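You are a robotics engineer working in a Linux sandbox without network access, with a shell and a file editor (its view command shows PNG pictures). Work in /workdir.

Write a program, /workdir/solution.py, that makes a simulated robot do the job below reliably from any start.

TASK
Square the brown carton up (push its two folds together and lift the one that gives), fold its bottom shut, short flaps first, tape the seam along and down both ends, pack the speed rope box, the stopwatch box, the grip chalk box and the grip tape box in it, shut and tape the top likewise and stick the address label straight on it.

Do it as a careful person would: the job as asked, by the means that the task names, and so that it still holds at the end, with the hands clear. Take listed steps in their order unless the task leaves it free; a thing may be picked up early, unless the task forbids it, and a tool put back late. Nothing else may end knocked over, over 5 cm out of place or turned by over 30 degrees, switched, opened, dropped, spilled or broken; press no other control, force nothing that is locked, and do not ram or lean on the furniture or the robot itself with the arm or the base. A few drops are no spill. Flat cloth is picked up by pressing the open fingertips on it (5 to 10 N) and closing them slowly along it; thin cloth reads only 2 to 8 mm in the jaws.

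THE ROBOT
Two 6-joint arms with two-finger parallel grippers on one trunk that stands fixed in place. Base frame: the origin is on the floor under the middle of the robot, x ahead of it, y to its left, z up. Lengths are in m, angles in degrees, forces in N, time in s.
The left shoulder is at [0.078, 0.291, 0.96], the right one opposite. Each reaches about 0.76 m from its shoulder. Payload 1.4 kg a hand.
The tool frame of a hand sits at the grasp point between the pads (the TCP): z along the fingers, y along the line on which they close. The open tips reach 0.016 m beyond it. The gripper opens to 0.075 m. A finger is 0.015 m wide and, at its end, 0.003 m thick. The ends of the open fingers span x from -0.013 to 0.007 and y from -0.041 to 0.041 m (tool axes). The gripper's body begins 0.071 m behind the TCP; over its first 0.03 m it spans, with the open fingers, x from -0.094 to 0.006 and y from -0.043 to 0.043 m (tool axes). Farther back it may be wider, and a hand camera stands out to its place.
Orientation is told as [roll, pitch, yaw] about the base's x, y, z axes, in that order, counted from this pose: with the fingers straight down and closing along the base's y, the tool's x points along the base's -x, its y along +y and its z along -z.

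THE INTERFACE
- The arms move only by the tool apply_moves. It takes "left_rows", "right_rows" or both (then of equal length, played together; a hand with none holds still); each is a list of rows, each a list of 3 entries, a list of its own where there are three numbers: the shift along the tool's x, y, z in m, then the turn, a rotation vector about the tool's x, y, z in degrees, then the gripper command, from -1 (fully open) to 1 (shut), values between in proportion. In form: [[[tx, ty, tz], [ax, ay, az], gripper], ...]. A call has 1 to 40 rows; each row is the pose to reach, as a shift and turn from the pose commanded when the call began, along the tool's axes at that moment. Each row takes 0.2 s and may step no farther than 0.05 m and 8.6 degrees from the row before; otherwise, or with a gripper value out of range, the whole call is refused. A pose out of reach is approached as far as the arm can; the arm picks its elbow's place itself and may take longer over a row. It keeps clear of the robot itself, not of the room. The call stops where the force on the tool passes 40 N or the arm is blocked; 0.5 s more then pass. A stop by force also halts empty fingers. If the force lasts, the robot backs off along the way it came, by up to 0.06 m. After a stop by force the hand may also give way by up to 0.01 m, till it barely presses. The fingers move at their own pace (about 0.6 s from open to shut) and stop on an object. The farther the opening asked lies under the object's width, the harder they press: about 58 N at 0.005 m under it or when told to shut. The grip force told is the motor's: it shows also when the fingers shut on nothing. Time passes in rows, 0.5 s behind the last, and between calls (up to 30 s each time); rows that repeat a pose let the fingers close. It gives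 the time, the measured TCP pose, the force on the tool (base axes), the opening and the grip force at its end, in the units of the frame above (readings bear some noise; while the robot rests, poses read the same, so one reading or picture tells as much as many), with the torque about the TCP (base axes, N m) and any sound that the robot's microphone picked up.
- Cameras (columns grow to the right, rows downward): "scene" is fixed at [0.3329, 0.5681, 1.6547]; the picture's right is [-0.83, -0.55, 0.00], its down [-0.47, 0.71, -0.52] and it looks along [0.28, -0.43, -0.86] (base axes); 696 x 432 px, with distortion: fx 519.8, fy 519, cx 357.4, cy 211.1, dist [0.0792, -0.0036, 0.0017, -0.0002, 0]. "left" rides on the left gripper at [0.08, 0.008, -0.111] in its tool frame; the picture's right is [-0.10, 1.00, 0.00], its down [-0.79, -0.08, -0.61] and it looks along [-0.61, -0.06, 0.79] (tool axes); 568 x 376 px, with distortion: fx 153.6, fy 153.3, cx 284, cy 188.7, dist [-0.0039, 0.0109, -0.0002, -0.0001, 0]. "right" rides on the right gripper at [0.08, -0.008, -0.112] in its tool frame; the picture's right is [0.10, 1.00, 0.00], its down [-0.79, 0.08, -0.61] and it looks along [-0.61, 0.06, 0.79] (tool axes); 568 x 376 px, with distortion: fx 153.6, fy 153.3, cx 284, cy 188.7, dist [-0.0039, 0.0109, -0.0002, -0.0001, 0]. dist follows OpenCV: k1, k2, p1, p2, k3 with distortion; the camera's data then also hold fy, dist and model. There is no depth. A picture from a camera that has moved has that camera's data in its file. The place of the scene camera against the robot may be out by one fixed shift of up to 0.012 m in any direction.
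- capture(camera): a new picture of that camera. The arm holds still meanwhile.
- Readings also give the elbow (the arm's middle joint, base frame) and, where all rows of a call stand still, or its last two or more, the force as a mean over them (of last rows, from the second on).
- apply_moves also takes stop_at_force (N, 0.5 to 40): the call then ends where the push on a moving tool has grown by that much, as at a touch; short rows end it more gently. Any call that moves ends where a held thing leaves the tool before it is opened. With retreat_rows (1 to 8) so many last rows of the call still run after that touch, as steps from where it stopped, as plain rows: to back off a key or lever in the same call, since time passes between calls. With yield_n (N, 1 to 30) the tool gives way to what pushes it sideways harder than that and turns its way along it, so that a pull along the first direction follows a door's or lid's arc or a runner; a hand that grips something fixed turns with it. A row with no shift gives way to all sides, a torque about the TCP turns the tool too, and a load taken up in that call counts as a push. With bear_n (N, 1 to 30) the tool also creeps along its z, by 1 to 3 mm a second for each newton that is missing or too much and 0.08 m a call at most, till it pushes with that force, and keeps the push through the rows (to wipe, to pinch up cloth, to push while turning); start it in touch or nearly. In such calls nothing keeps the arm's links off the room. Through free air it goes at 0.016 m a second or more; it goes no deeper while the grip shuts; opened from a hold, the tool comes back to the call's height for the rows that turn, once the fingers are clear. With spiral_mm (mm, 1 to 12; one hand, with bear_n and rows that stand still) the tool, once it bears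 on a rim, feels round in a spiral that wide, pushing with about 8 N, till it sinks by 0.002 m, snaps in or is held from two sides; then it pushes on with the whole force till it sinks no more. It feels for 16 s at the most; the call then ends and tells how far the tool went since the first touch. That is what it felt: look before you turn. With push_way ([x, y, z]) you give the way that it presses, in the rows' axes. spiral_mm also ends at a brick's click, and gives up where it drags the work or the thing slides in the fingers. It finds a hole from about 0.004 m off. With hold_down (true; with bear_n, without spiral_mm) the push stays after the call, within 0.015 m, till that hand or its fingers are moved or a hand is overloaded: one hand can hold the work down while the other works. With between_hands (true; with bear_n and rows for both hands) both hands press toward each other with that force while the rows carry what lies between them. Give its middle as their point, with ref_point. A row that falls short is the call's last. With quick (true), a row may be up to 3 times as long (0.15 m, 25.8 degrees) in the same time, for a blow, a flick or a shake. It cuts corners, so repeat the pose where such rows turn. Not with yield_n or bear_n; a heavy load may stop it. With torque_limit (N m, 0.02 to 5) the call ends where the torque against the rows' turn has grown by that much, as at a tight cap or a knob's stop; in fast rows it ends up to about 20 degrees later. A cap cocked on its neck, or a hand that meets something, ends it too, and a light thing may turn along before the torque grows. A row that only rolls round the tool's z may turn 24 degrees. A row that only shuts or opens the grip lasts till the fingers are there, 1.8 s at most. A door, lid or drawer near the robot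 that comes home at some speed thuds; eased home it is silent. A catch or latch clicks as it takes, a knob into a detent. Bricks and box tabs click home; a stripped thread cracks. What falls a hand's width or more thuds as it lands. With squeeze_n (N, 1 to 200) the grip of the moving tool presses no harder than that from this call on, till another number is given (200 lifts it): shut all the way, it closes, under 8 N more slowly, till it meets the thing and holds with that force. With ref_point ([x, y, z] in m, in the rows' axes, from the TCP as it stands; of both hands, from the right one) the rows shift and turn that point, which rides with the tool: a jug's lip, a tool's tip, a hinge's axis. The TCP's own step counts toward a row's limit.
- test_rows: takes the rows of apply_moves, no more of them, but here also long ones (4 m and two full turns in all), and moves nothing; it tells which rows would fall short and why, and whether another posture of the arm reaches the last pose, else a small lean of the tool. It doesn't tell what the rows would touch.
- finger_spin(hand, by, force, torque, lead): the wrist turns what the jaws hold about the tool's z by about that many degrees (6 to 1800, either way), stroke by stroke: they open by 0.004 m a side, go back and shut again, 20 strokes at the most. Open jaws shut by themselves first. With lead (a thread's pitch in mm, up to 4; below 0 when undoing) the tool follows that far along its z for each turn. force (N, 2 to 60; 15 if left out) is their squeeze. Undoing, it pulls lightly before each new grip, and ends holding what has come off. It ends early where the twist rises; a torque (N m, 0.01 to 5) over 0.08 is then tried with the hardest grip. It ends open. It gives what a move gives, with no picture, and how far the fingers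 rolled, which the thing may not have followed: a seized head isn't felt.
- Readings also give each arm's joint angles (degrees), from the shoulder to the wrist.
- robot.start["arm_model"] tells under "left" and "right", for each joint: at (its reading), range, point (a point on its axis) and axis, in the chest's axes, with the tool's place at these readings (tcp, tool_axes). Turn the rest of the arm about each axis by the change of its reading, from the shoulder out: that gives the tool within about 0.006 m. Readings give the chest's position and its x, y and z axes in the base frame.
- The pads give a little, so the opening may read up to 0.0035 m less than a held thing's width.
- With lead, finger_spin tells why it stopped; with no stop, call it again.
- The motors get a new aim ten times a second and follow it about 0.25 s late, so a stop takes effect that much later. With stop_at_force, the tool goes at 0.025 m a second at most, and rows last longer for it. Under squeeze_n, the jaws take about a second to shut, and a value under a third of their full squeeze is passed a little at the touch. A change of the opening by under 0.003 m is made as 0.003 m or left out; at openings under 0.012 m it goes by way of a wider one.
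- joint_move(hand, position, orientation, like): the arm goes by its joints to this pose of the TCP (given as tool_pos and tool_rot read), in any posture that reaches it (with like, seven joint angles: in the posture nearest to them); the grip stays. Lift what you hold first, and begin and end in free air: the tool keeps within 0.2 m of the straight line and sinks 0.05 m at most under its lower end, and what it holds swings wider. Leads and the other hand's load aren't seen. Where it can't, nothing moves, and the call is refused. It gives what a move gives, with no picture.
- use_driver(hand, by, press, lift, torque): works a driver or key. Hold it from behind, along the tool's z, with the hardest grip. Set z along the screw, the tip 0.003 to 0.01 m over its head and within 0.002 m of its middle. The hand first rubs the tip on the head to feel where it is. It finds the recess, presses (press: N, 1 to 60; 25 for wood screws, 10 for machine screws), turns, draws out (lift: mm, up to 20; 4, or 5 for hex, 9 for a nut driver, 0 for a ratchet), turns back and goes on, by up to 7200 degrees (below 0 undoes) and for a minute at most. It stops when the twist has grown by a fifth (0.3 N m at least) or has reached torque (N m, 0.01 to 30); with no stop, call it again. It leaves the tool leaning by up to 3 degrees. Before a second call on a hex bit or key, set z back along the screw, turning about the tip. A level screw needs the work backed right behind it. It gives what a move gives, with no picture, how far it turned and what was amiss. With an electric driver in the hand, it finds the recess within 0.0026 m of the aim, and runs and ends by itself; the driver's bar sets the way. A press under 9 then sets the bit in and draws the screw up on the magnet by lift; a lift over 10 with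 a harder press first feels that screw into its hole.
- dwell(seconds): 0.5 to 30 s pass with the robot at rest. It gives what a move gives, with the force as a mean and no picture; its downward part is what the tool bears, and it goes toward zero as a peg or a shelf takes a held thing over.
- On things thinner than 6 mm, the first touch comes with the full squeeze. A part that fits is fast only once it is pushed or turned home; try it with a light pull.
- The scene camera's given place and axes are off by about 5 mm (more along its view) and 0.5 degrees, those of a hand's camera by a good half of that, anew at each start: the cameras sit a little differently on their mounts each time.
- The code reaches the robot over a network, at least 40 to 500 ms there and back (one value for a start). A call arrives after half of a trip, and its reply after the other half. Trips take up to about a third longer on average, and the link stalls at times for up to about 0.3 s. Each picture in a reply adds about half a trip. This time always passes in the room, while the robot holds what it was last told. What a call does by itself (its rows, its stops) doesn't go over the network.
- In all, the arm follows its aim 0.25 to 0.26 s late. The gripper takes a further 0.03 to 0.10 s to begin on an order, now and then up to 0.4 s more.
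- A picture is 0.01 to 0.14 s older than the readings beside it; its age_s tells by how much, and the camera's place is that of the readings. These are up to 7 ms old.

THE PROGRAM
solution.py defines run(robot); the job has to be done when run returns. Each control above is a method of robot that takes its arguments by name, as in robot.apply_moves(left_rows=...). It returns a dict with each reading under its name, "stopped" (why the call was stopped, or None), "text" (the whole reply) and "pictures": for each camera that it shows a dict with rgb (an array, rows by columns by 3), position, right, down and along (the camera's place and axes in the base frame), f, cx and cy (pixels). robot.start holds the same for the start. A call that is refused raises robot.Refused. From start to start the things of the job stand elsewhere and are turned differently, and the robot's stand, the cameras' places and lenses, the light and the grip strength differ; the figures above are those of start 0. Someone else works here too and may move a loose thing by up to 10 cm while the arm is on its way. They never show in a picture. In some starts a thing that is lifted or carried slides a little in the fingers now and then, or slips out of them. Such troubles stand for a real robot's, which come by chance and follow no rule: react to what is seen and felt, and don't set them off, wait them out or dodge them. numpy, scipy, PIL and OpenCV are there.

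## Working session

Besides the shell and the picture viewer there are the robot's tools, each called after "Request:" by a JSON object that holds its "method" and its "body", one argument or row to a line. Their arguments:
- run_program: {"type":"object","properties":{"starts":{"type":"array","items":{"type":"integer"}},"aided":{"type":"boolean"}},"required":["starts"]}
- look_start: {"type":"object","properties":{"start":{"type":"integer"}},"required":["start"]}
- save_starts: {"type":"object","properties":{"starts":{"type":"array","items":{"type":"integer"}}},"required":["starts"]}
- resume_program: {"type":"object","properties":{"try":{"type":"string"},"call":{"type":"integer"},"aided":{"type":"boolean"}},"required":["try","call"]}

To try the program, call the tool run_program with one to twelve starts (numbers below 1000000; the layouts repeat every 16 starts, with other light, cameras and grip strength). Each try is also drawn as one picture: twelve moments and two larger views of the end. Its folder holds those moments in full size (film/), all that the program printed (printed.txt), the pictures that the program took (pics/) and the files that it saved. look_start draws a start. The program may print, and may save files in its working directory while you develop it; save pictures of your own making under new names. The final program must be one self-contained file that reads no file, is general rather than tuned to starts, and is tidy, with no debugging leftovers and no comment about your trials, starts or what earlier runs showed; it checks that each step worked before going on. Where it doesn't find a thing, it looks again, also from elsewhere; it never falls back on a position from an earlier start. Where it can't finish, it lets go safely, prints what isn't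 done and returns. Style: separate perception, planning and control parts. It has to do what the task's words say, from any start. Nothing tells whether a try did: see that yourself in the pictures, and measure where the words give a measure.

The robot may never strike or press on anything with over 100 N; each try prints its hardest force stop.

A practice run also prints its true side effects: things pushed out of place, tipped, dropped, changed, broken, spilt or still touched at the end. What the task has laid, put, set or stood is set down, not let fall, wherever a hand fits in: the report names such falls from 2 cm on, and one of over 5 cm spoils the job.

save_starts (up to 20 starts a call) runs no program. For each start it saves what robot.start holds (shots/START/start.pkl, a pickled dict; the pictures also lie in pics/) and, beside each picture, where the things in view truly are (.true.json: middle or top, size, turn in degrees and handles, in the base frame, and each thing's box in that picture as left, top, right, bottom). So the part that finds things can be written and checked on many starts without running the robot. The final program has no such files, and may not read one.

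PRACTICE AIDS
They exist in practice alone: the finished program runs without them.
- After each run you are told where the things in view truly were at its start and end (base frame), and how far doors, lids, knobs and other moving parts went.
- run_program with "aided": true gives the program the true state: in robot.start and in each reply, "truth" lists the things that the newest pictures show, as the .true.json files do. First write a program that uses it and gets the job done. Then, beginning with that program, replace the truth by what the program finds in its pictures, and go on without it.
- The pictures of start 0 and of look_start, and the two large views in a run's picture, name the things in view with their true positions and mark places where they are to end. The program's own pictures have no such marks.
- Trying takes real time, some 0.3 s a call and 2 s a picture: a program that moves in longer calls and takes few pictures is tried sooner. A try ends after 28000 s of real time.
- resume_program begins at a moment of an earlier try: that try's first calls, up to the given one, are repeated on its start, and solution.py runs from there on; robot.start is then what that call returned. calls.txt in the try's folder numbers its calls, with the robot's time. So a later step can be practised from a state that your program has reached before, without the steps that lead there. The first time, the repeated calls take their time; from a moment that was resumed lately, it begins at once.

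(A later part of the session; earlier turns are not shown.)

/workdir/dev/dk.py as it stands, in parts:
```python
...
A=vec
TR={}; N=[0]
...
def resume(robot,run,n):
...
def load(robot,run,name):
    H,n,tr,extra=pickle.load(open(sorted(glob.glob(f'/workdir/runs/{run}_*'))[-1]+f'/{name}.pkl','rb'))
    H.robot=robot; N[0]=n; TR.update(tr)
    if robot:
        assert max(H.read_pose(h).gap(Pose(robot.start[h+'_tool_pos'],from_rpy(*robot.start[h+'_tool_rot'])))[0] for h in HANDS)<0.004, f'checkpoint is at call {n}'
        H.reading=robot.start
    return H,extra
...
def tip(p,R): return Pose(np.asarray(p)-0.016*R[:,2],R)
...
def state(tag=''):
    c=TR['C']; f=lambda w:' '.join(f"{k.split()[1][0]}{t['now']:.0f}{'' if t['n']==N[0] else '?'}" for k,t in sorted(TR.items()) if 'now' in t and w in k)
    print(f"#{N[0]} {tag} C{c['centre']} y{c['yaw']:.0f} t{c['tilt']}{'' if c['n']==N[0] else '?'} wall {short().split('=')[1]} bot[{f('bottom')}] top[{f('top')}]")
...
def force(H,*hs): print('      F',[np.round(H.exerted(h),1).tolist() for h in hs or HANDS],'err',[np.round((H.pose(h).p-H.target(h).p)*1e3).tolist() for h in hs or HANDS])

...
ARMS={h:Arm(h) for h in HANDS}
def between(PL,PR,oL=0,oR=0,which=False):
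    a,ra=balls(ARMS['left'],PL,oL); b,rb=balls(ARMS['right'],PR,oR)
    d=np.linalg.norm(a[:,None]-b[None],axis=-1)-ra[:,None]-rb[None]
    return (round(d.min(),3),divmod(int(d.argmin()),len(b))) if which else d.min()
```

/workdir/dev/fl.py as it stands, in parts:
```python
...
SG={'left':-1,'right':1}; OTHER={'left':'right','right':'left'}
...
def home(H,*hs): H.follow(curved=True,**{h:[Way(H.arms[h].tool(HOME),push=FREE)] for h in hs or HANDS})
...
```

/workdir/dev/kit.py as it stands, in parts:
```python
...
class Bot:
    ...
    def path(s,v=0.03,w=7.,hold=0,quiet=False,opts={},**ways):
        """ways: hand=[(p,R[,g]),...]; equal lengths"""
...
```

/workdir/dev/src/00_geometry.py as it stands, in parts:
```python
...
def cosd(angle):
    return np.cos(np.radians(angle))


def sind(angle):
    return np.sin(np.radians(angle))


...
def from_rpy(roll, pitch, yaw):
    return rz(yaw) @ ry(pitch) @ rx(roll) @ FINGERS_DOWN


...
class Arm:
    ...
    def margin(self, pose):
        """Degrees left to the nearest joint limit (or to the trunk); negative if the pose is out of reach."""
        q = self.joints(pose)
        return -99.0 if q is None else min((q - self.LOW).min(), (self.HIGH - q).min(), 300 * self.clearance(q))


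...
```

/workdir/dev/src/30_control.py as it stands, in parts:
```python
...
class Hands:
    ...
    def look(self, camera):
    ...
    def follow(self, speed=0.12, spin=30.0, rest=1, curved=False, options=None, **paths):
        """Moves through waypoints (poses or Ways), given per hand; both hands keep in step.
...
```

```bash
cd /workdir; cat dev/fl.py dev/dk.py dev/mock.py dev/hist.py dev/src/60_job.py
```

```text
from dk import *
SG={'left':-1,'right':1}; OTHER={'left':'right','right':'left'}
def pinch(B,h,side,w0=0.04,lam=45,depth=0.055):
    s=SG[h]; return B@Pose((s*w0,side*0.076,0.048+depth),axes((-s*sind(lam),0,-cosd(lam)),(s,0,0)))
def fold(B,h,th,d=0,r=0.052,out=0):
    s=SG[h]; inw=-s*B.R[:,0]; b=np.interp(th,(0,90,130,150),(52,45,33,20)); n=cosd(th)*inw-sind(th)*Z
    return tip(B.at(s*0.101,d,0.044)+r*(sind(th)*inw+cosd(th)*Z)-(0.005+out)*n,axes(sind(b)*inw-cosd(b)*Z,-Z-inw)),n
def take(H,B,h,side,**k):
    P=pinch(B,h,side,**k); H.move(h,Way(P+0.06*Z,OPEN,FREE),curved=True); H.move(h,P,speed=0.06,rest=2); H.set_grip(h,SHUT,20); H.move(h,Way(push=-2*Z))
def leave(H,h):
    H.move(h,*[Way(grip=grip_for(w),push=FREE) for w in (0.015,0.03,0.045,0.06)],rest=2); P=H.target(h); H.move(h,Pose(P.p+0.05*Z+A(-0.01,-0.02*SG[h],0),ry(-12)@P.R),speed=0.08)
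def crease(H,B,h,seq,see=None):
    o=OTHER[h]; P=H.target(o)
    def ways(th,M,d=0,r=0.052,out=0):
        T,n=fold(B,h,th,d,r,out)
        return {h:[Way(T,SHUT,M/r*n)],o:[Way(P,push=-M/r*(n-n[2]*Z)-2*Z)]}
    th=seq[0][0]
    H.follow(curved=True,**ways(th,0,seq[0][2],0.1 if th<30 else 0.05,0.06)); H.follow(speed=0.06,**ways(th,0,*seq[0][2:],out=0.015))
    for a in seq:
        H.follow(speed=0.04,rest=2,**ways(*a))
        if see and a[0]>=90: H.look(h); state(a[0])
    for th in (110,90,75): H.follow(speed=0.05,**ways(th,0))
    H.follow(**ways(70,0,out=0.06)); H.look(h); state('free')
def longfold(B,h,th,r=0.055,out=0,w=0.0):
    side=-SG[h]; inw=-side*B.R[:,1]; n=cosd(th)*inw-sind(th)*Z
    pitch=np.interp(th,(0,90),(-35,-20) if h=='right' else (-5,-20))
    R=B.R@rz(90)@from_rpy(SG[h]*45,pitch,0)
    half=0.0075*abs(R[:,0]@n)+0.003*abs(R[:,1]@n)
    return tip(B.at(SG[h]*w,side*0.076,0.048)+r*(sind(th)*inw+cosd(th)*Z)-(0.002+half+out)*n,R),n
def endpinch(B,h,side,th,lam=65,w0=0.08,r=0.055):
    s=SG[h]; F=B@Pose((s*w0,side*0.076,0.048),rx(side*th))
    return F@Pose((0,0,r),axes((-s*sind(lam),0,-cosd(lam)),(0,0,-1)))
def presser(B,z=0.0):
    return tip(B.at(0,-0.018,0.046+z),B.R@rz(90)@from_rpy(0,-25,0))
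def turn_flap(H,B,h,side,top,see,lam=72):
    G=lambda th,r=0.055: endpinch(B,h,side,th,lam,0.08,r)
    P=G(0); H.move(h,Way(P+0.05*Z+SG[h]*0.03*B.R[:,0],grip_for(0.05),FREE),curved=True); H.move(h,P,speed=0.06,rest=2); H.set_grip(h,SHUT,30)
    yield
    for ths in ((5,10,20),(30,40),(50,60,top)):
        H.move(h,*[Way(G(th),push=-4*Z,at=G(th).local(B.at(SG[h]*0.075,0,0.05))) for th in ths],spin=20,rest=3); see(ths[-1])
    yield
    H.move(h,Way(G(0.58*top),push=FREE),spin=25,rest=2); H.move(h,*[Way(grip=grip_for(w)) for w in (0.012,0.025)],rest=3); see('open')
    H.shift(h,SG[h]*0.055*B.R[:,0]+0.02*Z,speed=0.08); see('left')
    yield
def straddle(B,w,z=0.0,b=40,y=0):
    return tip(B.at(w,y,0.05+z),axes(sind(b)*B.R[:,0]-cosd(b)*Z,-Z))
GN=Pose(A(-0.058,-0.017,-0.006),from_rpy(0,-30,0)); GR=Pose(A(-0.062,-0.017,-0.006),from_rpy(0,20,180))
def truegun(): g=TR['red tape gun']; return Pose([*g['centre'][:2],0.749],rz(g['yaw']))
def takegun(H,G,grasp):
    h='right'; P=G@grasp
    H.move(h,Way(P@Pose(A(0,0,-0.08)),grip_for(0.06)),curved=True); H.move(h,P,speed=0.06,rest=3); H.set_grip(h,SHUT,200); H.load[h]=(4.5,grasp.local(A(0.02,0,-0.005)))
def putgun(H,G,grasp):
    h='right'; H.move(h,(G+0.04*Z)@grasp,curved=True); H.move(h,(G+0.002*Z)@grasp,speed=0.05,rest=3); H.load[h]=None; H.move(h,G@grasp,rest=2)
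    H.set_grip(h,grip_for(0.06)); H.shift(h,0.08*Z)
HOME=A(5,10,85,65,90,0)
def home(H,*hs): H.follow(curved=True,**{h:[Way(H.arms[h].tool(HOME),push=FREE)] for h in hs or HANDS})
class Taper:
    def __init__(s,H,B,heading):
        s.H=H; s.W=Pose(B.at(0,0,0.05),rz(heading)); s.V=[]; s.hold=22
    def step(s,x,z,a,f=(0,0),look=True,y=0,**k):
        H,W=s.H,s.W; F=W.R@A(f[0],0,f[1])
        w=dict(right=[Way(gunpose(W,x,z,a,y)@GR,push=F,at=GR.local(ROLLER))])
        if s.hold: w['left']=[Way(push=-s.hold*Z-0.5*f[0]*W.R[:,0])]
        H.follow(**w,**{'speed':0.04,'rest':3 if look else 0,**k})
        if look: s.see((x,z,a,f))
    def see(s,tag):
        H,W=s.H,s.W; G=H.pose('right')@GR.inverse(); s.V.append(H.look('left')); s.V.append(H.look('scene')); state(tag); s.V[-1].c=s.V[-2].c=G.at(ROLLER)
        g=TR['red tape gun']; print('     roller by arm',np.round(W.local(G.at(ROLLER))*1e3),'gun true-arm',np.round((g['centre']-G.p)@W.R*1e3),'F',np.round(H.exerted('right')@W.R,1)); others()
    def tile(s,r=70): tile([crop(v,v.c,r) for v in s.V[1::2]+s.V[::2]],'/workdir/v/a.png',len(s.V)//2,130/r)
def sidefold(B,h,th,r=0.055,out=0):
    side=-SG[h]; inw=-side*B.R[:,1]; n=cosd(th)*inw-sind(th)*Z
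    R=axes(sind(45)*B.R[:,0]-cosd(45)*Z+0.55*inw,-Z) if h=="left" else axes(sind(40)*inw-cosd(40)*Z-0.2*B.R[:,0],-Z)
    half=0.0075*abs(R[:,0]@n)+0.003*abs(R[:,1]@n)
    return tip(B.at(SG[h]*0.022,side*0.076,0.048)+r*(sind(th)*inw+cosd(th)*Z)-(0.002+half+out)*n,R),n
def astride(B,th,up=0,r=0.052,w=-0.06):
    half=0.076-r*sind(th)+0.002*cosd(th)
    return straddle(B,w,r*cosd(th)+0.003+up),grip_for(2*half)
def holder(W,up=0):
    d=A(cosd(-60),sind(-60),0); return W@tip(A(0.04,-0.052,up),axes(-sind(60)*d-cosd(60)*Z,-Z)@rz(270))
def truebody():
    B,a=body(); return B
def mocked(H): return type(H.robot).__name__=='Mock'
def endtip(B,h,w,z,lean,fw,spin,out=0):
    s=SG[h]; n=s*B.R[:,0]; R=axes(-n*sind(lean)+cosd(lean)*(sind(fw)*B.R[:,1]-cosd(fw)*Z),-B.R[:,1])@rz(s*spin)
    half=0.0075*abs(R[:,0]@n)+0.003*abs(R[:,1]@n)
    return tip(B.at(s*(0.103+half+out),w,z),R)
def sidetip(B,h,z,el,heading,roll,out=0):
    """closed tip on the long wall (left hand: +y wall), pointing along a base heading"""
    s=SG[h]; n=-s*B.R[:,1]; d=A(cosd(el)*cosd(heading),s*cosd(el)*sind(heading),-sind(el)); R=axes(d,Z)@rz(s*roll)
    half=0.0075*abs(R[:,0]@n)+0.003*abs(R[:,1]@n)
    return tip(B.at(0,0,z)+(0.078+half+out)*n,R)
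"""development kit: the solution's parts plus tracing, checkpoints and truth"""
import glob,pickle,os,sys,json,time,types
if 'sol' not in sys.modules:
    sol=types.ModuleType('sol'); sys.modules['sol']=sol
    for f in sorted(glob.glob('/workdir/dev/src/*.py')): exec(compile(open(f).read(),f,'exec'),sol.__dict__)
import sol
from sol import *
np.set_printoptions(precision=4,suppress=True,linewidth=200)
A=vec
TR={}; N=[0]
def note(o):
    for t in o.get('truth',[]): TR[t['name'].replace('brown carton','C')]=dict(t,n=N[0])
_call=Hands.call
def call(s,control,**k):
    o=_call(s,control,**k); N[0]+=1; note(o)
    extra=[l for l in o["text"].split("\n") if l and not l.startswith(('left_','right_','chest','clock','taken','stops so far')) and 'joints allow' not in l]
    if extra or o.get('stopped'): print('   !!',N[0],control,o.get('stopped'),extra)
    r,s.robot=s.robot,None; rd=s.reading; s.reading={k:v for k,v in rd.items() if k not in('pictures','truth')}
    with open('states.pkl','ab') as f: pickle.dump((N[0],pickle.dumps((s,TR,KEEP))),f)
    s.robot,s.reading=r,rd
    return o
KEEP={}
def resume(robot,run,n):
    f=open(sorted(glob.glob(f'/workdir/runs/{run}_*'))[-1]+'/states.pkl','rb')
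    while True:
        k,b=pickle.load(f)
        if k==n: break
    H,tr,keep=pickle.loads(b); H.robot=robot; N[0]=n; TR.update(tr); KEEP.update(keep)
    if type(robot).__name__=='Mock': robot.begin(H)
    elif robot:
        assert max(H.read_pose(h).gap(Pose(robot.start[h+'_tool_pos'],from_rpy(*robot.start[h+'_tool_rot'])))[0] for h in HANDS)<0.004, 'wrong call'
        H.reading=robot.start
    return H
Hands.call=call
def show(H,*hs,tag=''):
    for h in hs or HANDS:
        p,t=H.pose(h),H.target(h)
        print(f"#{N[0]} t={H.reading['clock']} {tag} {h[0]} {np.round(p.p,3)} err {np.round((p.p-t.p)*1e3,1)} dq {np.round(H.joints(h)-H.aim[h],1)} F {np.round(H.exerted(h),1)} ft {np.round(H.reading[h+'_ft_force'])} w {H.opening(h)}")
def carton(tag=''):
    c=TR.get('C',{})
    print(f'   [{tag}]',c.get('centre'),c.get('size'),c.get('yaw'),c.get('tilt'),'' if c.get('n')==N[0] else '(old)',' '.join(f"{''.join(w[0] for w in k.split()[1:])}={t['now']:.{1 if k.endswith('wall') else 0}f}{'' if t['n']==N[0] else '?'}" for k,t in sorted(TR.items()) if 'now' in t))
def save(name,H,**extra):
    r=H.robot; H.robot=None
    pickle.dump((H,N[0],TR,extra),open(name+'.pkl','wb')); H.robot=r
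    print('CHECKPOINT',name,'call',N[0])
def load(robot,run,name):
    H,n,tr,extra=pickle.load(open(sorted(glob.glob(f'/workdir/runs/{run}_*'))[-1]+f'/{name}.pkl','rb'))
    H.robot=robot; N[0]=n; TR.update(tr)
    if robot:
        assert max(H.read_pose(h).gap(Pose(robot.start[h+'_tool_pos'],from_rpy(*robot.start[h+'_tool_rot'])))[0] for h in HANDS)<0.004, f'checkpoint is at call {n}'
        H.reading=robot.start
    return H,extra
def fresh(robot,start):
    H=Hands(robot); note(robot.start)
    for h,(o,m) in pickle.load(open(f'/workdir/dev/cal/{start}.pkl','rb')).items(): H.arms[h].offsets=o; H.arms[h].mount=m
    return H
def ortho(view,x0,x1,y0,y1,z,res=0.001):
    Yy,Xx=np.meshgrid(np.arange(y1,y0,-res),np.arange(x1,x0,-res))
    uv=view.project(np.stack([Xx,Yy,np.full_like(Xx,z)],-1)).astype(np.float32)
    return cv2.remap(view.rgb,uv[...,0],uv[...,1],cv2.INTER_CUBIC)
def tile(ims,out,cols=2,scale=1):
    ims=[cv2.resize(np.ascontiguousarray(i[...,::-1]),None,fx=scale,fy=scale,interpolation=cv2.INTER_CUBIC if scale>=1 else cv2.INTER_AREA) for i in ims]
    H=max(i.shape[0] for i in ims); W=max(i.shape[1] for i in ims); rows=-(-len(ims)//cols)
    o=np.zeros((rows*H,cols*W,3),np.uint8)
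    for k,i in enumerate(ims): o[k//cols*H:k//cols*H+i.shape[0],k%cols*W:k%cols*W+i.shape[1]]=i
    cv2.imwrite(out,o)

def tip(p,R): return Pose(np.asarray(p)-0.016*R[:,2],R)
def short():
    c=TR['C']; return f"{c['centre']} y{c['yaw']} t{c['tilt']} wall={max((t['n'],t['now'] if 'back' not in k else 180-t['now']) for k,t in TR.items() if k.endswith('wall'))[1]:.1f}"
def gun(H,tag=''):
    g=TR['red tape gun']; print('  gun',tag,g['centre'],g['yaw'],g['tilt'],g.get('handles'),'' if g['n']==N[0] else 'old')
def eye(H,h,point,direction,dist,spin=None):
    """tool pose whose camera looks along direction at point"""
    arm=H.arms[h]; d=unit(direction); best=None
    for a in np.arange(0,360,10):
      for off in (0,-15,-30):
        C=Pose(np.asarray(point)-d*dist,axes(d,A(0.3,0.5,0.8))@rz(a)@rx(off))
        P=C@arm.mount.inverse(); m=min(arm.margin(P),25)+off*0.1
        if spin is not None: m+=10*P.R[:,2]@spin
        if P.at(TIP)[2]<0.74: continue
        if best is None or m>best[0]: best=(m,P)
    return best[1]
def others():
    for k,t in TR.items():
        if not any(w in k for w in ('C','box','gun','label','ball','rod','clip','leaflet')) or 'tape' in k and 'box' not in k and 'gun' not in k: print('   ',k,{a:b for a,b in t.items() if a not in('name','box')})
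ROLLER=A(0.141,-0.05,0)
def gunpose(W,x,z,a,y=0):
    R=W.R@np.column_stack([(-cosd(a),0,-sind(a)),(-sind(a),0,cosd(a)),(0,1,0)])
    return Pose(W.at(x,y,z)-R@ROLLER,R)
def crop(v,point,r,gamma=0.8):
    c=v.project(np.asarray(point)); im=cv2.getRectSubPix(v.rgb,(2*r,2*r),(float(c[0]),float(c[1])))
    im=(255*(im/255.)**gamma).astype(np.uint8)
    return im[::-1,::-1] if v.name in HANDS else im
def hull(opening=0.075):
    o=opening/2
    f=[(x,s*(o+y),0.016) for s in(-1,1) for x in(-0.0075,0.0075) for y in (0,0.003)]+[(x,s*(o+y),-0.071) for s in(-1,1) for x in(-0.07,0.002) for y in (0,0.027)]
    b=[(x,y,z) for x in(-0.094,0.006) for y in(-0.057,0.057) for z in(-0.071,-0.1)]
    c=[(x,y,z) for x in(0.06,0.105) for y in(-0.025,0.025) for z in(-0.095,-0.14)]
    return np.array(f+b+c)
def lowest(P,opening=0.075): return P.at(hull(opening))[:,2].min()
def state(tag=''):
    c=TR['C']; f=lambda w:' '.join(f"{k.split()[1][0]}{t['now']:.0f}{'' if t['n']==N[0] else '?'}" for k,t in sorted(TR.items()) if 'now' in t and w in k)
    print(f"#{N[0]} {tag} C{c['centre']} y{c['yaw']:.0f} t{c['tilt']}{'' if c['n']==N[0] else '?'} wall {short().split('=')[1]} bot[{f('bottom')}] top[{f('top')}]")
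def body():
    """centre of the standing carton from the truth: x toward the right wall, z up; and the wall angle"""
    c=TR['C']; a=float(short().split('=')[1]); yaw=c['yaw']; up=TR['C inside top']['centre'][2] if 'C inside top' in TR else 0
    B=Pose(c['centre'],rz(yaw)); return Pose(B.at(0.076*cosd(a),0.076*sind(a),0),B.R),a
def force(H,*hs): print('      F',[np.round(H.exerted(h),1).tolist() for h in hs or HANDS],'err',[np.round((H.pose(h).p-H.target(h).p)*1e3).tolist() for h in hs or HANDS])

def balls(arm,P,opening=0.0):
    q=arm.solve(P); (s,e,w,c),T=arm.chain(q); o=opening/2
    pts=[e+t*(w-e) for t in (0,0.25,0.5,0.75,1)]+[(w+c)/2,c]; r=[0.045,0.04,0.04,0.04,0.042,0.042,0.042]
    for x,y,z,rr in ((-0.044,0,-0.13,0.034),(-0.075,0.038,-0.087,0.022),(-0.015,0.038,-0.087,0.022),(0.082,0,-0.122,0.027),(0.035,0,-0.125,0.015),(-0.045,o+0.012,-0.058,0.018),(-0.012,o+0.012,-0.055,0.016),(-0.015,o+0.007,-0.025,0.016),(-0.002,o+0.002,0.005,0.009)):
        for sg in ((1,-1) if y else (1,)): pts.append(T.at(x,sg*y,z)); r.append(rr)
    pts+=[s+t*(e-s) for t in (0,0.33,0.66,1)]; r+=[0.085]*4
    return np.array(pts),np.array(r)
ARMS={h:Arm(h) for h in HANDS}
def between(PL,PR,oL=0,oR=0,which=False):
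    a,ra=balls(ARMS['left'],PL,oL); b,rb=balls(ARMS['right'],PR,oR)
    d=np.linalg.norm(a[:,None]-b[None],axis=-1)-ra[:,None]-rb[None]
    return (round(d.min(),3),divmod(int(d.argmin()),len(b))) if which else d.min()
"""dry run of solution.py on a kinematic stand-in: catches crashes and unreachable poses"""
import sys,os,runpy,io,contextlib,traceback; sys.path.insert(0,'/workdir/dev')
from dk import *
class Mock:
    MOCK=True
    class Refused(Exception): pass
    def __init__(s):
        s.start=pickle.load(open('/workdir/shots/9/start.pkl','rb')); s.pics=s.start['pictures']; s.r=dict(s.start); s.arms={h:Arm(h) for h in HANDS}
        s.sent={h:Pose(s.r[h+'_tool_pos'],from_rpy(*s.r[h+'_tool_rot'])) for h in HANDS}; s.low=99
    def begin(s,H): s.r=dict(H.reading); s.sent=dict(H.sent); s.start=s.r
    def reply(s): return dict(s.r,stopped=None,text='')
    def put(s,h,P):
        s.sent[h]=P; q=s.arms[h].solve(P); s.r[h+'_tool_pos']=P.p.tolist(); s.r[h+'_tool_rot']=to_rpy(P.R).tolist()
        if q is not None: s.r[h+'_joint angles']=np.insert(q,2,0).tolist()
    def apply_moves(s,**k):
        for h in HANDS:
            if h+'_rows' in k:
                t,r,g=k[h+'_rows'][-1]; s.put(h,s.sent[h]@Pose(t,rotation(r))); s.r[h+'_width']=(1-g)*0.0375; n=len(k[h+'_rows'])
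        s.r['clock']=round(s.r['clock']+0.2*n+0.7,1); return s.reply()
    def joint_move(s,hand,position,orientation,like=None): s.put(hand,Pose(position,from_rpy(*orientation))); return s.reply()
    def dwell(s,seconds): return s.reply()
    def test_rows(s,**k): return dict(text='every row is in reach',stopped=None)
    def capture(s,camera): return dict(pictures={camera:s.pics[camera]},stopped=None,text='')
os.makedirs('/tmp/mock',exist_ok=True); os.chdir('/tmp/mock')
if os.path.exists('states.pkl'): os.remove('states.pkl')
out=io.StringIO(); m=Mock()
try:
    with contextlib.redirect_stdout(out): runpy.run_path('/workdir/solution.py')['run'](m)
    print('mock ok, calls',N[0],'clock',m.r['clock'])
except BaseException: print(out.getvalue()[-300:]); print(traceback.format_exc()[-900:])
if '-v' in sys.argv: print(out.getvalue())
import sys; sys.path.insert(0,'/workdir/dev')
from fl import *
def states(run,a=0,b=9999):
    f=open(sorted(glob.glob(f'/workdir/runs/{run}_*'))[-1]+'/states.pkl','rb')
    while True:
        try: k,d=pickle.load(f)
        except EOFError: return
        if a<=k<=b: yield (k,*pickle.loads(d))


# =====================================================================================
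# The job
# =====================================================================================

# Joint angles of the right arm for the survey; the left arm mirrors them by taking the same.
SURVEY = [(5, 10, 85, 80, 90, 0), (-20, 35, 75, 60, 55, 10), (-15, 15, 115, 25, 110, -35), (0, -10, 130, 55, 65, -45),
          (15, 45, 55, 80, 80, -85), (28, 20, 100, 75, 100, -10), (20, 35, 90, 35, 85, 45), (5, 45, 65, 75, 120, 80),
          (-25, 10, 115, 65, 125, -10), (-5, 55, 40, 85, 85, -15), (15, -15, 120, 75, 90, 10)]


def survey(hands):
    """Looks at the table from many postures and calibrates the arms on these pictures."""
    views = []
    for posture in SURVEY:
        hands.follow(speed=0.2, spin=40, rest=4, curved=True,
                     **{hand: [hands.arms[hand].tool(vec(*posture))] for hand in HANDS})
        views += [hands.look(hand) for hand in HANDS]
    agreeing = calibrate_arms(hands.arms, views)
    print("agree", agreeing)
    return views
```

```bash
cd /workdir; cat solution.py; echo ------; cat runs/033_start9/solution.py; echo -----; cat dev/src/10_calibration.py
```

```text
import sys; sys.path.insert(0,'/workdir/dev')
from fl import *
def run(robot):
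    H=resume(robot,'060',323)
    def here():
        t=TR['C inside']; B=Pose((*t['top'][:2],0.846),rz(t['yaw'])); return B+B.R@A(0.002,0,0)
    def seq(*ws,**k): H.follow(**{h:[w[h][0] for w in ws] for h in HANDS},**k)
    def trial(name,Rf,opening,z,f=9):
        B=here()-0.02*X
        def ways(f,out=0,up=0):
            w={}
            for h in HANDS:
                s=SG[h]; n=-s*B.R[:,1]; R=B.R@Rf(s); pts=np.array([(x,y*(opening/2+0.003),0.016) for x in(-0.006,0.006) for y in(-1,1)]); d=pts@R.T@n; at=pts[d<d.min()+0.004].mean(0)
                w[h]=[Way(Pose(B.at(0,0,z)+(0.076+out)*n-R@at+up*Z,R),grip_for(opening),-f*n,at)]
            return w
        seq(ways(0,0.03,0.03),curved=True); seq(ways(0,0.015),ways(0),speed=0.04); seq(ways(f),rest=2)
        o=[]
        for up in (0.025,0.025,0):
            seq(ways(f,0,up),speed=0.05,rest=3); H.look('scene'); o.append(TR['C inside']['top'][2])
            if len(o)==1: F=[np.round(H.exerted(h),1).tolist() for h in HANDS]
        print(name,o,F)
        seq(ways(0),ways(0,0.03),speed=0.05); H.look('scene')
    pt=lambda el,hd,roll:(lambda s:axes(A(cosd(el)*cosd(hd),s*cosd(el)*sind(hd),-sind(el)),Z)@rz(s*roll))
    trial('closed square',pt(12,78,-170),0,0)
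    trial('open square',pt(25,88,-180),0.05,0)
    trial('open side 45',lambda s:from_rpy(s*45,-25,0),0.075,0.02)
    trial('closed side 25',lambda s:from_rpy(s*25,-25,0),0,0.025)
------
import sys; sys.path.insert(0,'/workdir/dev')
from dk import *
from an13 import tool,onedge
def run(robot):
    H=resume(robot,'025',38); a=79.6; h='right'
    C=Pose(TR['C']['centre'],rz(TR['C']['yaw'])); C.p[2]=0.722
    T0=Pose(C.at(0.146*cosd(a),0,0.002+0.146*sind(a)-0.073),C.R)
    g=lambda T,bend,depth=0.055: tool(T,bend,0.0,30,1,depth)
    P=g(T0,45); back=-C.R[:,1]
    H.move(h,Way(P+0.04*back+0.06*Z-0.12*Y,OPEN),P+0.04*back-0.015*Z,curved=True); H.move(h,P-0.015*Z,speed=0.06); H.look(h); carton()
    H.move(h,Way(P,grip_for(0.03)),speed=0.04); H.set_grip(h,SHUT,20); show(H,h); H.look(h); carton(); H.look('left')
    H.load[h]=(0.7,A(0,0,0))
    e0=T0.at(0,0.123,0); e0[2]=0.722; yaw=-90; e1=A(0.45-0.075,-0.06,0.722)
    def T(phi,t,lift): return onedge(e0+t*(e1-e0)+lift*Z,C.yaw+t*(yaw-C.yaw),phi)
    for phi,t,lift,bend,f in ((20,0.3,0,30,0),(33,0.7,0.005,15,0),(33,1,0.005,10,0),(35,1,0,10,1),(50,1,0,0,2),(65,1,0,0,2),(80,1,0,0,1)):
        H.move(h,Way(g(T(phi,t,lift),bend),push=-f*Z),speed=0.08,rest=2); H.look('scene'); print(phi,T(phi,t,lift).at(0,0,-0.073),end=''); carton()
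    show(H,h); H.load[h]=None
    H.move(h,*[Way(grip=grip_for(w),push=FREE) for w in (0.015,0.03,0.045,0.06,0.075)],rest=2); H.look('scene'); carton()
    H.move(h,g(T(84,1,0),0,0.11),speed=0.06); H.look(h); H.look('left'); H.look('scene'); carton()
-----


# =====================================================================================
# Perception: calibration of the arms from what their cameras see
# =====================================================================================

def gripper_mask(view, arm, opening):
    """True on the pixels of a hand camera that the hand itself covers."""
    camera = View.__new__(View)
    camera.pose, camera.K, camera.dist = arm.mount, view.K, view.dist
    mask = np.zeros(view.rgb.shape[:2], np.uint8)
    solids = [[(x, y, z) for x in (-0.09, -0.002) for y in (-0.05, 0.05) for z in (-0.072, -0.1)],
              [(x, y, z) for x in (-0.075, -0.012) for y in (-0.032, 0.032) for z in (-0.09, -0.16)]]
    for s in (-1, 1):
        inner = s * opening / 2
        solids.append([(x, inner + s * y, 0.017) for x in (-0.008, 0.008) for y in (0, 0.004)]
                      + [(x, inner + s * y, -0.072) for x in (-0.07, 0.002) for y in (0, 0.028)])
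    for solid in solids:
        cv2.fillConvexPoly(mask, cv2.convexHull(np.round(camera.project(np.array(solid))).astype(np.int32)), 1)
    return cv2.dilate(mask, np.ones((5, 5), np.uint8)) > 0


def find_features(view):
    """Bearings and descriptors of a picture's SIFT features."""
    gray = cv2.cvtColor(view.rgb, cv2.COLOR_RGB2GRAY)
    sift = cv2.SIFT_create(1200, 4, 0.015, 10, 1.2, True)
    points, descriptors = sift.detectAndCompute(gray, (~view.hidden).astype(np.uint8))
    if len(points) < 10:
        return np.zeros((0, 3)), np.zeros((0, 128), np.float32)
    return view.bearings([k.pt for k in points]), np.sqrt(descriptors / descriptors.sum(1, keepdims=True))


def match_features(views, most=60):
    """Rows of (view, view, bearing, bearing) for the features that two pictures share."""
    features = [find_features(view) for view in views]
    rng = np.random.default_rng(0)
    rows = []
    for i, (rays_i, descriptors_i) in enumerate(features):
        for j, (rays_j, descriptors_j) in enumerate(features[:i]):
            if min(len(rays_i), len(rays_j)) == 0 or views[i].pose.gap(views[j].pose)[0] < 0.03:
                continue
            likeness = descriptors_i @ descriptors_j.T
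            a, b = np.arange(len(rays_i)), likeness.argmax(1)
            mutual = likeness.argmax(0)[b] == a
            best = likeness[a, b]
            likeness[a, b] = 0
            a = a[mutual & (1 - best < 0.55 * (1 - likeness.max(1)))]
            if len(a) >= 8:
                rows += [(i, j, *rays_i[k], *rays_j[b[k]]) for k in rng.permutation(a)[:most]]
    return np.array(rows).reshape(-1, 8)


def calibrate_arms(arms, views):
    """Sets the joint offsets and camera mounts under which all pictures agree with each other.

    Returns the number of feature pairs that agree."""
    matches = match_features(views)
    first, second = matches[:, 0].astype(int), matches[:, 1].astype(int)
    mounts = {name: arm.mount for name, arm in arms.items()}
    spread = np.r_[np.tile([0.7, 0.8, 0.8, 2.0, 2.5, 2.5] + [0.002] * 3 + [0.25] * 3, 2),
                   np.tile([0.0006] * 3 + [0.12] * 3, len(views))]

    def mount(x, name):
        own = x[12 * HANDS.index(name):]
        return Pose(mounts[name].p + own[6:9], rotation(own[9:12]) @ mounts[name].R)

    def camera(x, k):
        name, slack = views[k].name, x[24 + 6 * k:30 + 6 * k]
        pose = arms[name].nominal(views[k].joints + x[12 * HANDS.index(name):][:6]) @ mount(x, name)
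        return Pose(pose.p + slack[:3], rotation(slack[3:]) @ pose.R)

    x = np.zeros(len(spread))
    for scale in np.r_[np.geomspace(0.06, 0.003, 12), [0.003] * 6]:
        poses = [camera(x, k) for k in range(len(views))]
        motion = np.zeros((len(views), 6, len(x)))
        for k, view in enumerate(views):
            for n in (*(12 * HANDS.index(view.name) + np.arange(12)), *(24 + 6 * k + np.arange(6))):
                moved = camera(x + 0.01 * spread * (np.arange(len(x)) == n), k)
                motion[k, :, n] = 100 * np.r_[moved.p - poses[k].p, np.radians(rotvec(moved.R @ poses[k].R.T))]
        p, R = np.array([c.p for c in poses]), np.array([c.R for c in poses])
        a = np.einsum("nij,nj->ni", R[first], matches[:, 2:5])
        b = np.einsum("nij,nj->ni", R[second], matches[:, 5:8])
        base = p[second] - p[first]
        normal, at_a, at_b = np.cross(a, b), np.cross(b, base), np.cross(base, a)
        size = np.sqrt((at_a ** 2).sum(1) + (at_b ** 2).sum(1))
        error = (normal * base).sum(1) / size
        along = normal - base * ((normal * base).sum(1) / (base ** 2).sum(1))[:, None]
        J = np.zeros((len(matches), len(views), 6))
        J[np.arange(len(matches)), first] = np.hstack([-along, np.cross(a, at_a)]) / size[:, None]
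        J[np.arange(len(matches)), second] = np.hstack([along, np.cross(b, at_b)]) / size[:, None]
        J = J.reshape(len(matches), -1) @ motion.reshape(-1, len(x))
        weight = 1 / (1 + (error / scale) ** 2) ** 2 / (2 * scale) ** 2
        x -= spread * np.linalg.solve(J.T @ (J * weight[:, None]) + np.eye(len(x)), J.T @ (weight * error) + x / spread)
    for name, arm in arms.items():
        arm.offsets, arm.mount = x[12 * HANDS.index(name):][:6].copy(), mount(x, name)
    for k, view in enumerate(views):
        view.pose = camera(x, k)
    return int((abs(error) < 0.005).sum())
```

```bash
cd /workdir
cat runs/060_start9/solution.py; cat > dev/an26.py <<'E'
from fl import *
H=resume(None,'062',367)
for beta in (25,35,45,55):
  for cx,cy in ((0.42,-0.04),(0.42,-0.15),(0.46,-0.04),(0.46,-0.15),(0.5,-0.04),(0.5,-0.15)):
    o=[]
    for z in (0.79,0.83,0.89):
        ok=[th for th in range(-45,100,5) if min(ARMS[h].margin(tip(A(cx,cy-SG[h]*0.08,z),from_rpy(SG[h]*beta,-th,0))) for h in HANDS)>5]
        o.append((min(ok),max(ok)) if ok else None)
    P=[tip(A(cx,cy-SG[h]*0.08,0.85),from_rpy(SG[h]*beta,-20,0)) for h in HANDS]
    print(beta,cx,cy,o,round(between(*P),3))
E
cd dev; python3 an26.py
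```

```text
import sys; sys.path.insert(0,'/workdir/dev')
from fl import *
def run(robot):
    H=resume(robot,'059',289)
    def see(tag): H.look('scene'); state(tag); force(H); print('     inside',TR['C inside']['top'])
    H.move('left',Way(push=FREE),H.target('left')+A(0,0.03,0.05)); H.move('left',H.arms['left'].tool(A(-15,25,75,50,80,0)),curved=True)
    H.shift('right',0.04*Z)
    G=Pose((0.42,-0.44,0.749),rz(58)); H.move('right',(G+0.25*Z)@GR,curved=True); putgun(H,G,GR); home(H); H.look('left'); H.look('scene')
    B=truebody(); print(B.p,B.yaw)
    HD={'left':(90,78),'right':(75,70)}
    def ways(B,t,roll,f,out=0,up=0):
        return {h:[Way(sidetip(B,h,-0.028,27,HD[h][0]+t*(HD[h][1]-HD[h][0]),-38-roll,out)+up*Z,SHUT,SG[h]*f*B.R[:,1]+(0.45*Z if 0 else 0))] for h in HANDS}
    def seq(*ws,**k): H.follow(**{h:[w[h][0] for w in ws] for h in HANDS},**k)
    seq(ways(B,0,0,0,0.04,0.1),curved=True); seq(ways(B,0,0,0,0.02),speed=0.08); seq(ways(B,0,0,0),speed=0.04); seq(ways(B,0,0,6),rest=2); see('held')
    E=Pose((0.45,-0.07,0.846))
    for h in HANDS: H.load[h]=(0.45,TIP)
    seq(*[ways(B.blend(E,t)+0.01*Z,t,0,6) for t in (0,0.5,1)],ways(E+0.055*Z,1,0,6),speed=0.06,rest=2); see('lifted')
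    for r in (45,90,135,180,195):
        seq(ways(E+0.055*Z,1,r,6),spin=35,rest=2); see(r)
    seq(ways(E-0.018*Z,1,195,6),speed=0.05,rest=2); see('down')
    for h in HANDS: H.load[h]=None
    seq(ways(E-0.018*Z,1,195,0),ways(E-0.018*Z,1,195,0,0.025),speed=0.04); seq(ways(E-0.018*Z,1,170,0,0.06,0.12)); see('free')
25 0.42 -0.04 [(-25, 65), (-20, 70), (-15, 80)] 0.134
25 0.42 -0.15 [(-15, 65), (-10, 70), (-5, 80)] 0.134
25 0.46 -0.04 [(-15, 70), (-10, 75), (-5, 80)] 0.134
25 0.46 -0.15 [(-5, 70), (0, 70), (5, 80)] 0.134
25 0.5 -0.04 [(-5, 70), (0, 75), (0, 85)] 0.134
25 0.5 -0.15 [(10, 70), (10, 75), (15, 85)] 0.134
35 0.42 -0.04 [(-30, 65), (-25, 70), (-20, 80)] 0.151
35 0.42 -0.15 [(-20, 65), (-20, 70), (-10, 80)] 0.151
35 0.46 -0.04 [(-20, 70), (-15, 75), (-10, 80)] 0.151
35 0.46 -0.15 [(-10, 70), (-10, 75), (-5, 80)] 0.151
35 0.5 -0.04 [(-10, 70), (-5, 75), (-5, 85)] 0.151
35 0.5 -0.15 [(0, 75), (5, 75), (5, 85)] 0.151
45 0.42 -0.04 [(-30, 65), (-30, 70), (-25, 80)] 0.155
45 0.42 -0.15 [(-20, 70), (-20, 75), (-10, 80)] 0.155
45 0.46 -0.04 [(-25, 70), (-20, 75), (-15, 80)] 0.155
45 0.46 -0.15 [(-15, 75), (-10, 75), (-5, 85)] 0.155
45 0.5 -0.04 [(-15, 75), (-10, 75), (-5, 85)] 0.155
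45 0.5 -0.15 [(-5, 75), (-5, 80), (0, 85)] 0.155
55 0.42 -0.04 [(-35, 65), (-35, 70), (-25, 80)] 0.158
55 0.42 -0.15 [(-20, 70), (-15, 75), (-10, 85)] 0.158
55 0.46 -0.04 [(-25, 70), (-25, 75), (-20, 85)] 0.158
55 0.46 -0.15 [(-15, 75), (-10, 80), (0, 85)] 0.158
55 0.5 -0.04 [(-15, 75), (-15, 80), (-10, 85)] 0.158
55 0.5 -0.15 [(-5, 80), (0, 85), (5, 90)] 0.158
```

```bash
cd /workdir; cat > solution.py <<'E'
import sys; sys.path.insert(0,'/workdir/dev')
from fl import *
def run(robot):
    H=resume(robot,'062',367)
    def see(tag): H.look('scene'); state(tag); force(H); print('     inside',TR['C inside'].get('top'),TR['C inside'].get('centre'))
    def seq(*ws,**k): H.follow(**{h:[w[h] for w in ws] for h in HANDS},**k)
    def ways(p,yaw,th,f,out=0,down=0):
        R=rz(yaw); return {h:Way(tip(p-SG[h]*(0.080+out)*R[:,1],R@from_rpy(SG[h]*40,-th,0)),SHUT,SG[h]*f*R[:,1]-down*Z) for h in HANDS}
    t=TR['C inside']; p=A(*t['top'][:2],0.834); yaw=t['yaw']
    # corners relative to the grip in the rolling plane (x,z)
    pts=np.array([(x,z) for x in(-0.103,0.103) for z in(-0.112,0.063)])
    E=A(0.45,-0.07,0)
    for step in (0,1):
        hgt=lambda a:0.722-(pts@A(-sind(a+90*step),cosd(a+90*step))).min()
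        seq(ways(p+0.05*Z,yaw,70,0,0.04),curved=True); seq(ways(p,yaw,70,0,0.015),speed=0.08); seq(ways(p,yaw,70,0),speed=0.04); seq(ways(p,yaw,70,9),rest=2); see('held')
        for h in HANDS: H.load[h]=(0.45,TIP)
        seq(ways(p+0.012*Z,yaw,70,9),*[ways(A(*(p+(E-p)*min(1,a/40))[:2],hgt(a)+0.012),yaw*max(0,1-a/40),70-a,9) for a in (10,20,30,40)],speed=0.06,rest=2); see(40)
        seq(*[ways(E+(hgt(a)+0.012)*Z,0,70-a,9) for a in (50,60,70,80,85)],speed=0.06,rest=2); see(85)
        for h in HANDS: H.load[h]=None
        p=E+hgt(90)*Z; yaw=0
        seq(ways(p,0,-15,9),ways(p,0,-15,5,0,1),speed=0.03,rest=2); see('down')
        seq(ways(p,0,-15,0),ways(p,0,-15,0,0.03),speed=0.04); see('free')
        seq(ways(p+0.06*Z,0,10,0,0.05))
    home(H); see('end'); H.look('left'); H.look('right')
E
python3 dev/mock.py
```

```text
mock ok, calls 399 clock 716.3
```

Request:
{"method": "resume_program", "body": {
  "try": "062_start9",
  "call": 367,
  "aided": true
}}

```text
start 9: the program ran to its end; ended at 722 s after 32 calls; force stops 0; side effects: none; picture: runs/063_start9/film.png
truly, at the start (base frame, m): brown carton middle [0.385, 0.005, 0.724], turned -90.0 degrees; speed rope box middle [0.447, 0.346, 0.738], turned 101.0 degrees; brown carton inside top [0.343, 0.005, 0.8], turned -90.0 degrees; stopwatch box middle [0.315, 0.2, 0.734], turned 3.0 degrees; grip chalk box middle [0.476, 0.181, 0.738], turned 15.0 degrees; grip tape box middle [0.598, 0.126, 0.737], turned -85.0 degrees; address label middle [0.586, -0.26, 0.795], turned -90.0 degrees; red tape gun middle [0.414, -0.426, 0.749], turned 10.0 degrees; brown carton left bottom flap middle [0.303, 0.03, 0.73], turned to 0.0 degrees (shut 90.0, open 0.0); brown carton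 left wall middle [0.385, 0.03, 0.73], turned to 2.0 degrees (shut 90.0, open 0.0); brown carton front bottom flap middle [0.299, 0.005, 0.724], turned to 0.0 degrees (shut 90.0, open 0.0); brown carton left top flap middle [0.467, 0.03, 0.73], turned to 0.0 degrees (shut 90.0, open 0.0); brown carton front top flap middle [0.471, 0.005, 0.724], turned to 0.0 degrees (shut 90.0, open 0.0); brown carton right bottom flap middle [0.303, -0.17, 0.726], turned to -0.0 degrees (shut 90.0, open 0.0); game ball middle [0.305, -0.715, 0.733], turned 90.0 degrees; brown carton right wall middle [0.385, -0.17, 0.726], turned to 2.0 degrees (shut 90.0, open 0.0)
truly, at the end (base frame, m): brown carton middle [0.451, -0.147, 0.772], turned 177.0 degrees; speed rope box middle [0.447, 0.346, 0.738], turned 101.0 degrees; stopwatch box middle [0.315, 0.2, 0.734], turned 3.0 degrees; grip chalk box middle [0.476, 0.181, 0.738], turned 15.0 degrees; grip tape box middle [0.598, 0.126, 0.737], turned -85.0 degrees; address label middle [0.586, -0.26, 0.795], turned -90.0 degrees; brown carton front top flap middle [0.451, -0.147, 0.858], turned to 0.3 degrees (shut 90.0, open 0.0); brown carton right top flap middle [0.35, -0.066, 0.854], turned to 0.3 degrees (shut 90.0, open 0.0); brown carton left top flap middle [0.553, -0.075, 0.854], turned to -0.0 degrees (shut 90.0, open 0.0); brown carton back top flap middle [0.452, 0.006, 0.858], turned to 1.3 degrees (shut 90.0, open 0.0); red tape gun middle [0.423, -0.441, 0.749], turned 56.0 degrees; brown carton right wall middle [0.35, -0.066, 0.772], turned to 87.4 degrees (shut 90.0, open 0.0); label feeder middle [0.626, -0.26, 0.757], turned -90.0 degrees; brown carton left wall middle [0.553, -0.075, 0.772], turned to 87.4 degrees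 (shut 90.0, open 0.0); brown carton right bottom flap middle [0.388, -0.066, 0.727], turned to 89.8 degrees (shut 90.0, open 0.0); brown carton back wall middle [0.452, 0.006, 0.772], turned to 92.6 degrees (shut 90.0, open 0.0)
truly, parts that move: brown carton left bottom flap turns from 90 (shut) to 0 (open) degrees: 0 at the start, 0 to 89.9 on the way, 89.8 at the end; brown carton left wall turns from 90 (shut) to 0 (open) degrees: 2 at the start, 2 to 87.4 on the way, 87.4 at the end; brown carton front bottom flap turns from 90 (shut) to 0 (open) degrees: 0 at the start, 0 to 90.2 on the way, 90.1 at the end; brown carton left top flap turns from 90 (shut) to 0 (open) degrees: 0 at the start, 0 to 0 on the way, -0 at the end; brown carton front top flap turns from 90 (shut) to 0 (open) degrees: 0 at the start, 0 to 0.3 on the way, 0.3 at the end; brown carton right bottom flap turns from 90 (shut) to 0 (open) degrees: -0 at the start, -0 to 89.8 on the way, 89.8 at the end; brown carton right wall turns from 90 (shut) to 0 (open) degrees: 2 at the start, 2 to 87.4 on the way, 87.4 at the end; brown carton back wall turns from 90 (shut) to 0 (open) degrees: 92.6 at the start, 92.6 to 92.6 on the way, 92.6 at the end
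#372 held C[0.506, -0.154, 0.846] y-2 t90 wall 87.4 bot[b90 f90 l90? r90?] top[b1 f0 l-0 r0]
      F [[-1.6, -5.9, 1.4], [0.1, 7.2, -0.2]] err [[-7.0, -9.0, 1.0], [-3.0, 9.0, 4.0]]
     inside [0.509, -0.078, 0.889] None
#374 40 C[0.449, -0.147, 0.898] y-3 t91 wall 87.4 bot[b90 f90 l90? r90?] top[b1 f0 l-0 r0]
      F [[1.6, -8.2, -0.8], [1.8, 9.3, -3.6]] err [[-10.0, -7.0, -1.0], [-3.0, 7.0, 6.0]]
     inside [0.479, -0.07, 0.928] None
#376 85 C[0.457, -0.149, 0.852] y-6 t90 wall 87.4 bot[b90 f90 l90? r90?] top[b1 f0 l-0 r0]
      F [[0.5, -7.4, -0.9], [-1.4, 8.0, -1.3]] err [[-4.0, -8.0, 3.0], [2.0, 5.0, 2.0]]
     inside [0.479, -0.07, 0.928] None
#378 down C[0.459, -0.148, 0.825] y89 t87 wall 87.4 bot[b90 f90 l90? r90?] top[b1 f0 l-0 r0]
      F [[0.4, -3.6, -1.4], [-1.4, 4.1, -2.0]] err [[-5.0, -6.0, -1.0], [3.0, 4.0, -1.0]]
     inside [0.479, -0.07, 0.928] None
#380 free C[0.459, -0.147, 0.825] y89 t87 wall 87.4 bot[b90 f90 l90? r90?] top[b1 f0 l-0 r0]
      F [[0.3, 0.3, 0.3], [0.4, 0.3, -0.1]] err [[-1.0, -1.0, -4.0], [-3.0, -1.0, -2.0]]
     inside [0.479, -0.07, 0.928] None
#386 held C[0.461, -0.147, 0.829] y83 t89 wall 87.4 bot[b90 f90 l90? r90?] top[b1 f0 l-0 r0]
      F [[-0.8, -6.6, 0.9], [0.1, 7.5, -0.9]] err [[-5.0, -8.0, 3.0], [-2.0, 8.0, 6.0]]
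     inside [0.479, -0.07, 0.928] None
#388 40 C[0.45, -0.147, 0.852] y179 t91 wall 87.4 bot[b90 f90 l90? r90?] top[b1 f0 l-0 r0]
      F [[1.7, -8.5, -0.9], [1.2, 8.8, -3.1]] err [[-10.0, -6.0, -1.0], [-3.0, 8.0, 7.0]]
     inside [0.479, -0.07, 0.928] None
#390 85 C[0.448, -0.148, 0.802] y176 t91 wall 87.4 bot[b90 f90 l90? r90] top[b1 f0 l-0 r0]
      F [[0.5, -7.4, -0.9], [-1.3, 8.2, -1.7]] err [[-5.0, -8.0, 2.0], [2.0, 5.0, 3.0]]
     inside [0.479, -0.07, 0.928] None
#392 down C[0.451, -0.147, 0.772] y177 t90 wall 87.4 bot[b90 f90 l90? r90] top[b1 f0 l-0 r0]
      F [[0.5, -3.8, -1.4], [-1.5, 3.9, -1.8]] err [[-5.0, -5.0, 0.0], [2.0, 4.0, -3.0]]
     inside [0.479, -0.07, 0.928] None
#394 free C[0.451, -0.147, 0.772] y177 t90 wall 87.4 bot[b90 f90 l90? r90?] top[b1 f0 l-0 r0]
      F [[0.1, -0.2, -0.3], [0.2, 0.8, -0.5]] err [[-2.0, 1.0, -3.0], [-3.0, -3.0, -1.0]]
     inside [0.479, -0.07, 0.928] None
#397 end C[0.451, -0.147, 0.772] y177 t90 wall 87.4 bot[b90? f90 l90? r90] top[b1 f0 l-0 r0]
      F [[0.1, 0.1, -0.2], [0.4, 0.1, -0.6]] err [[-0.0, -0.0, 1.0], [-2.0, -1.0, 1.0]]
     inside [0.479, -0.07, 0.928] None
```

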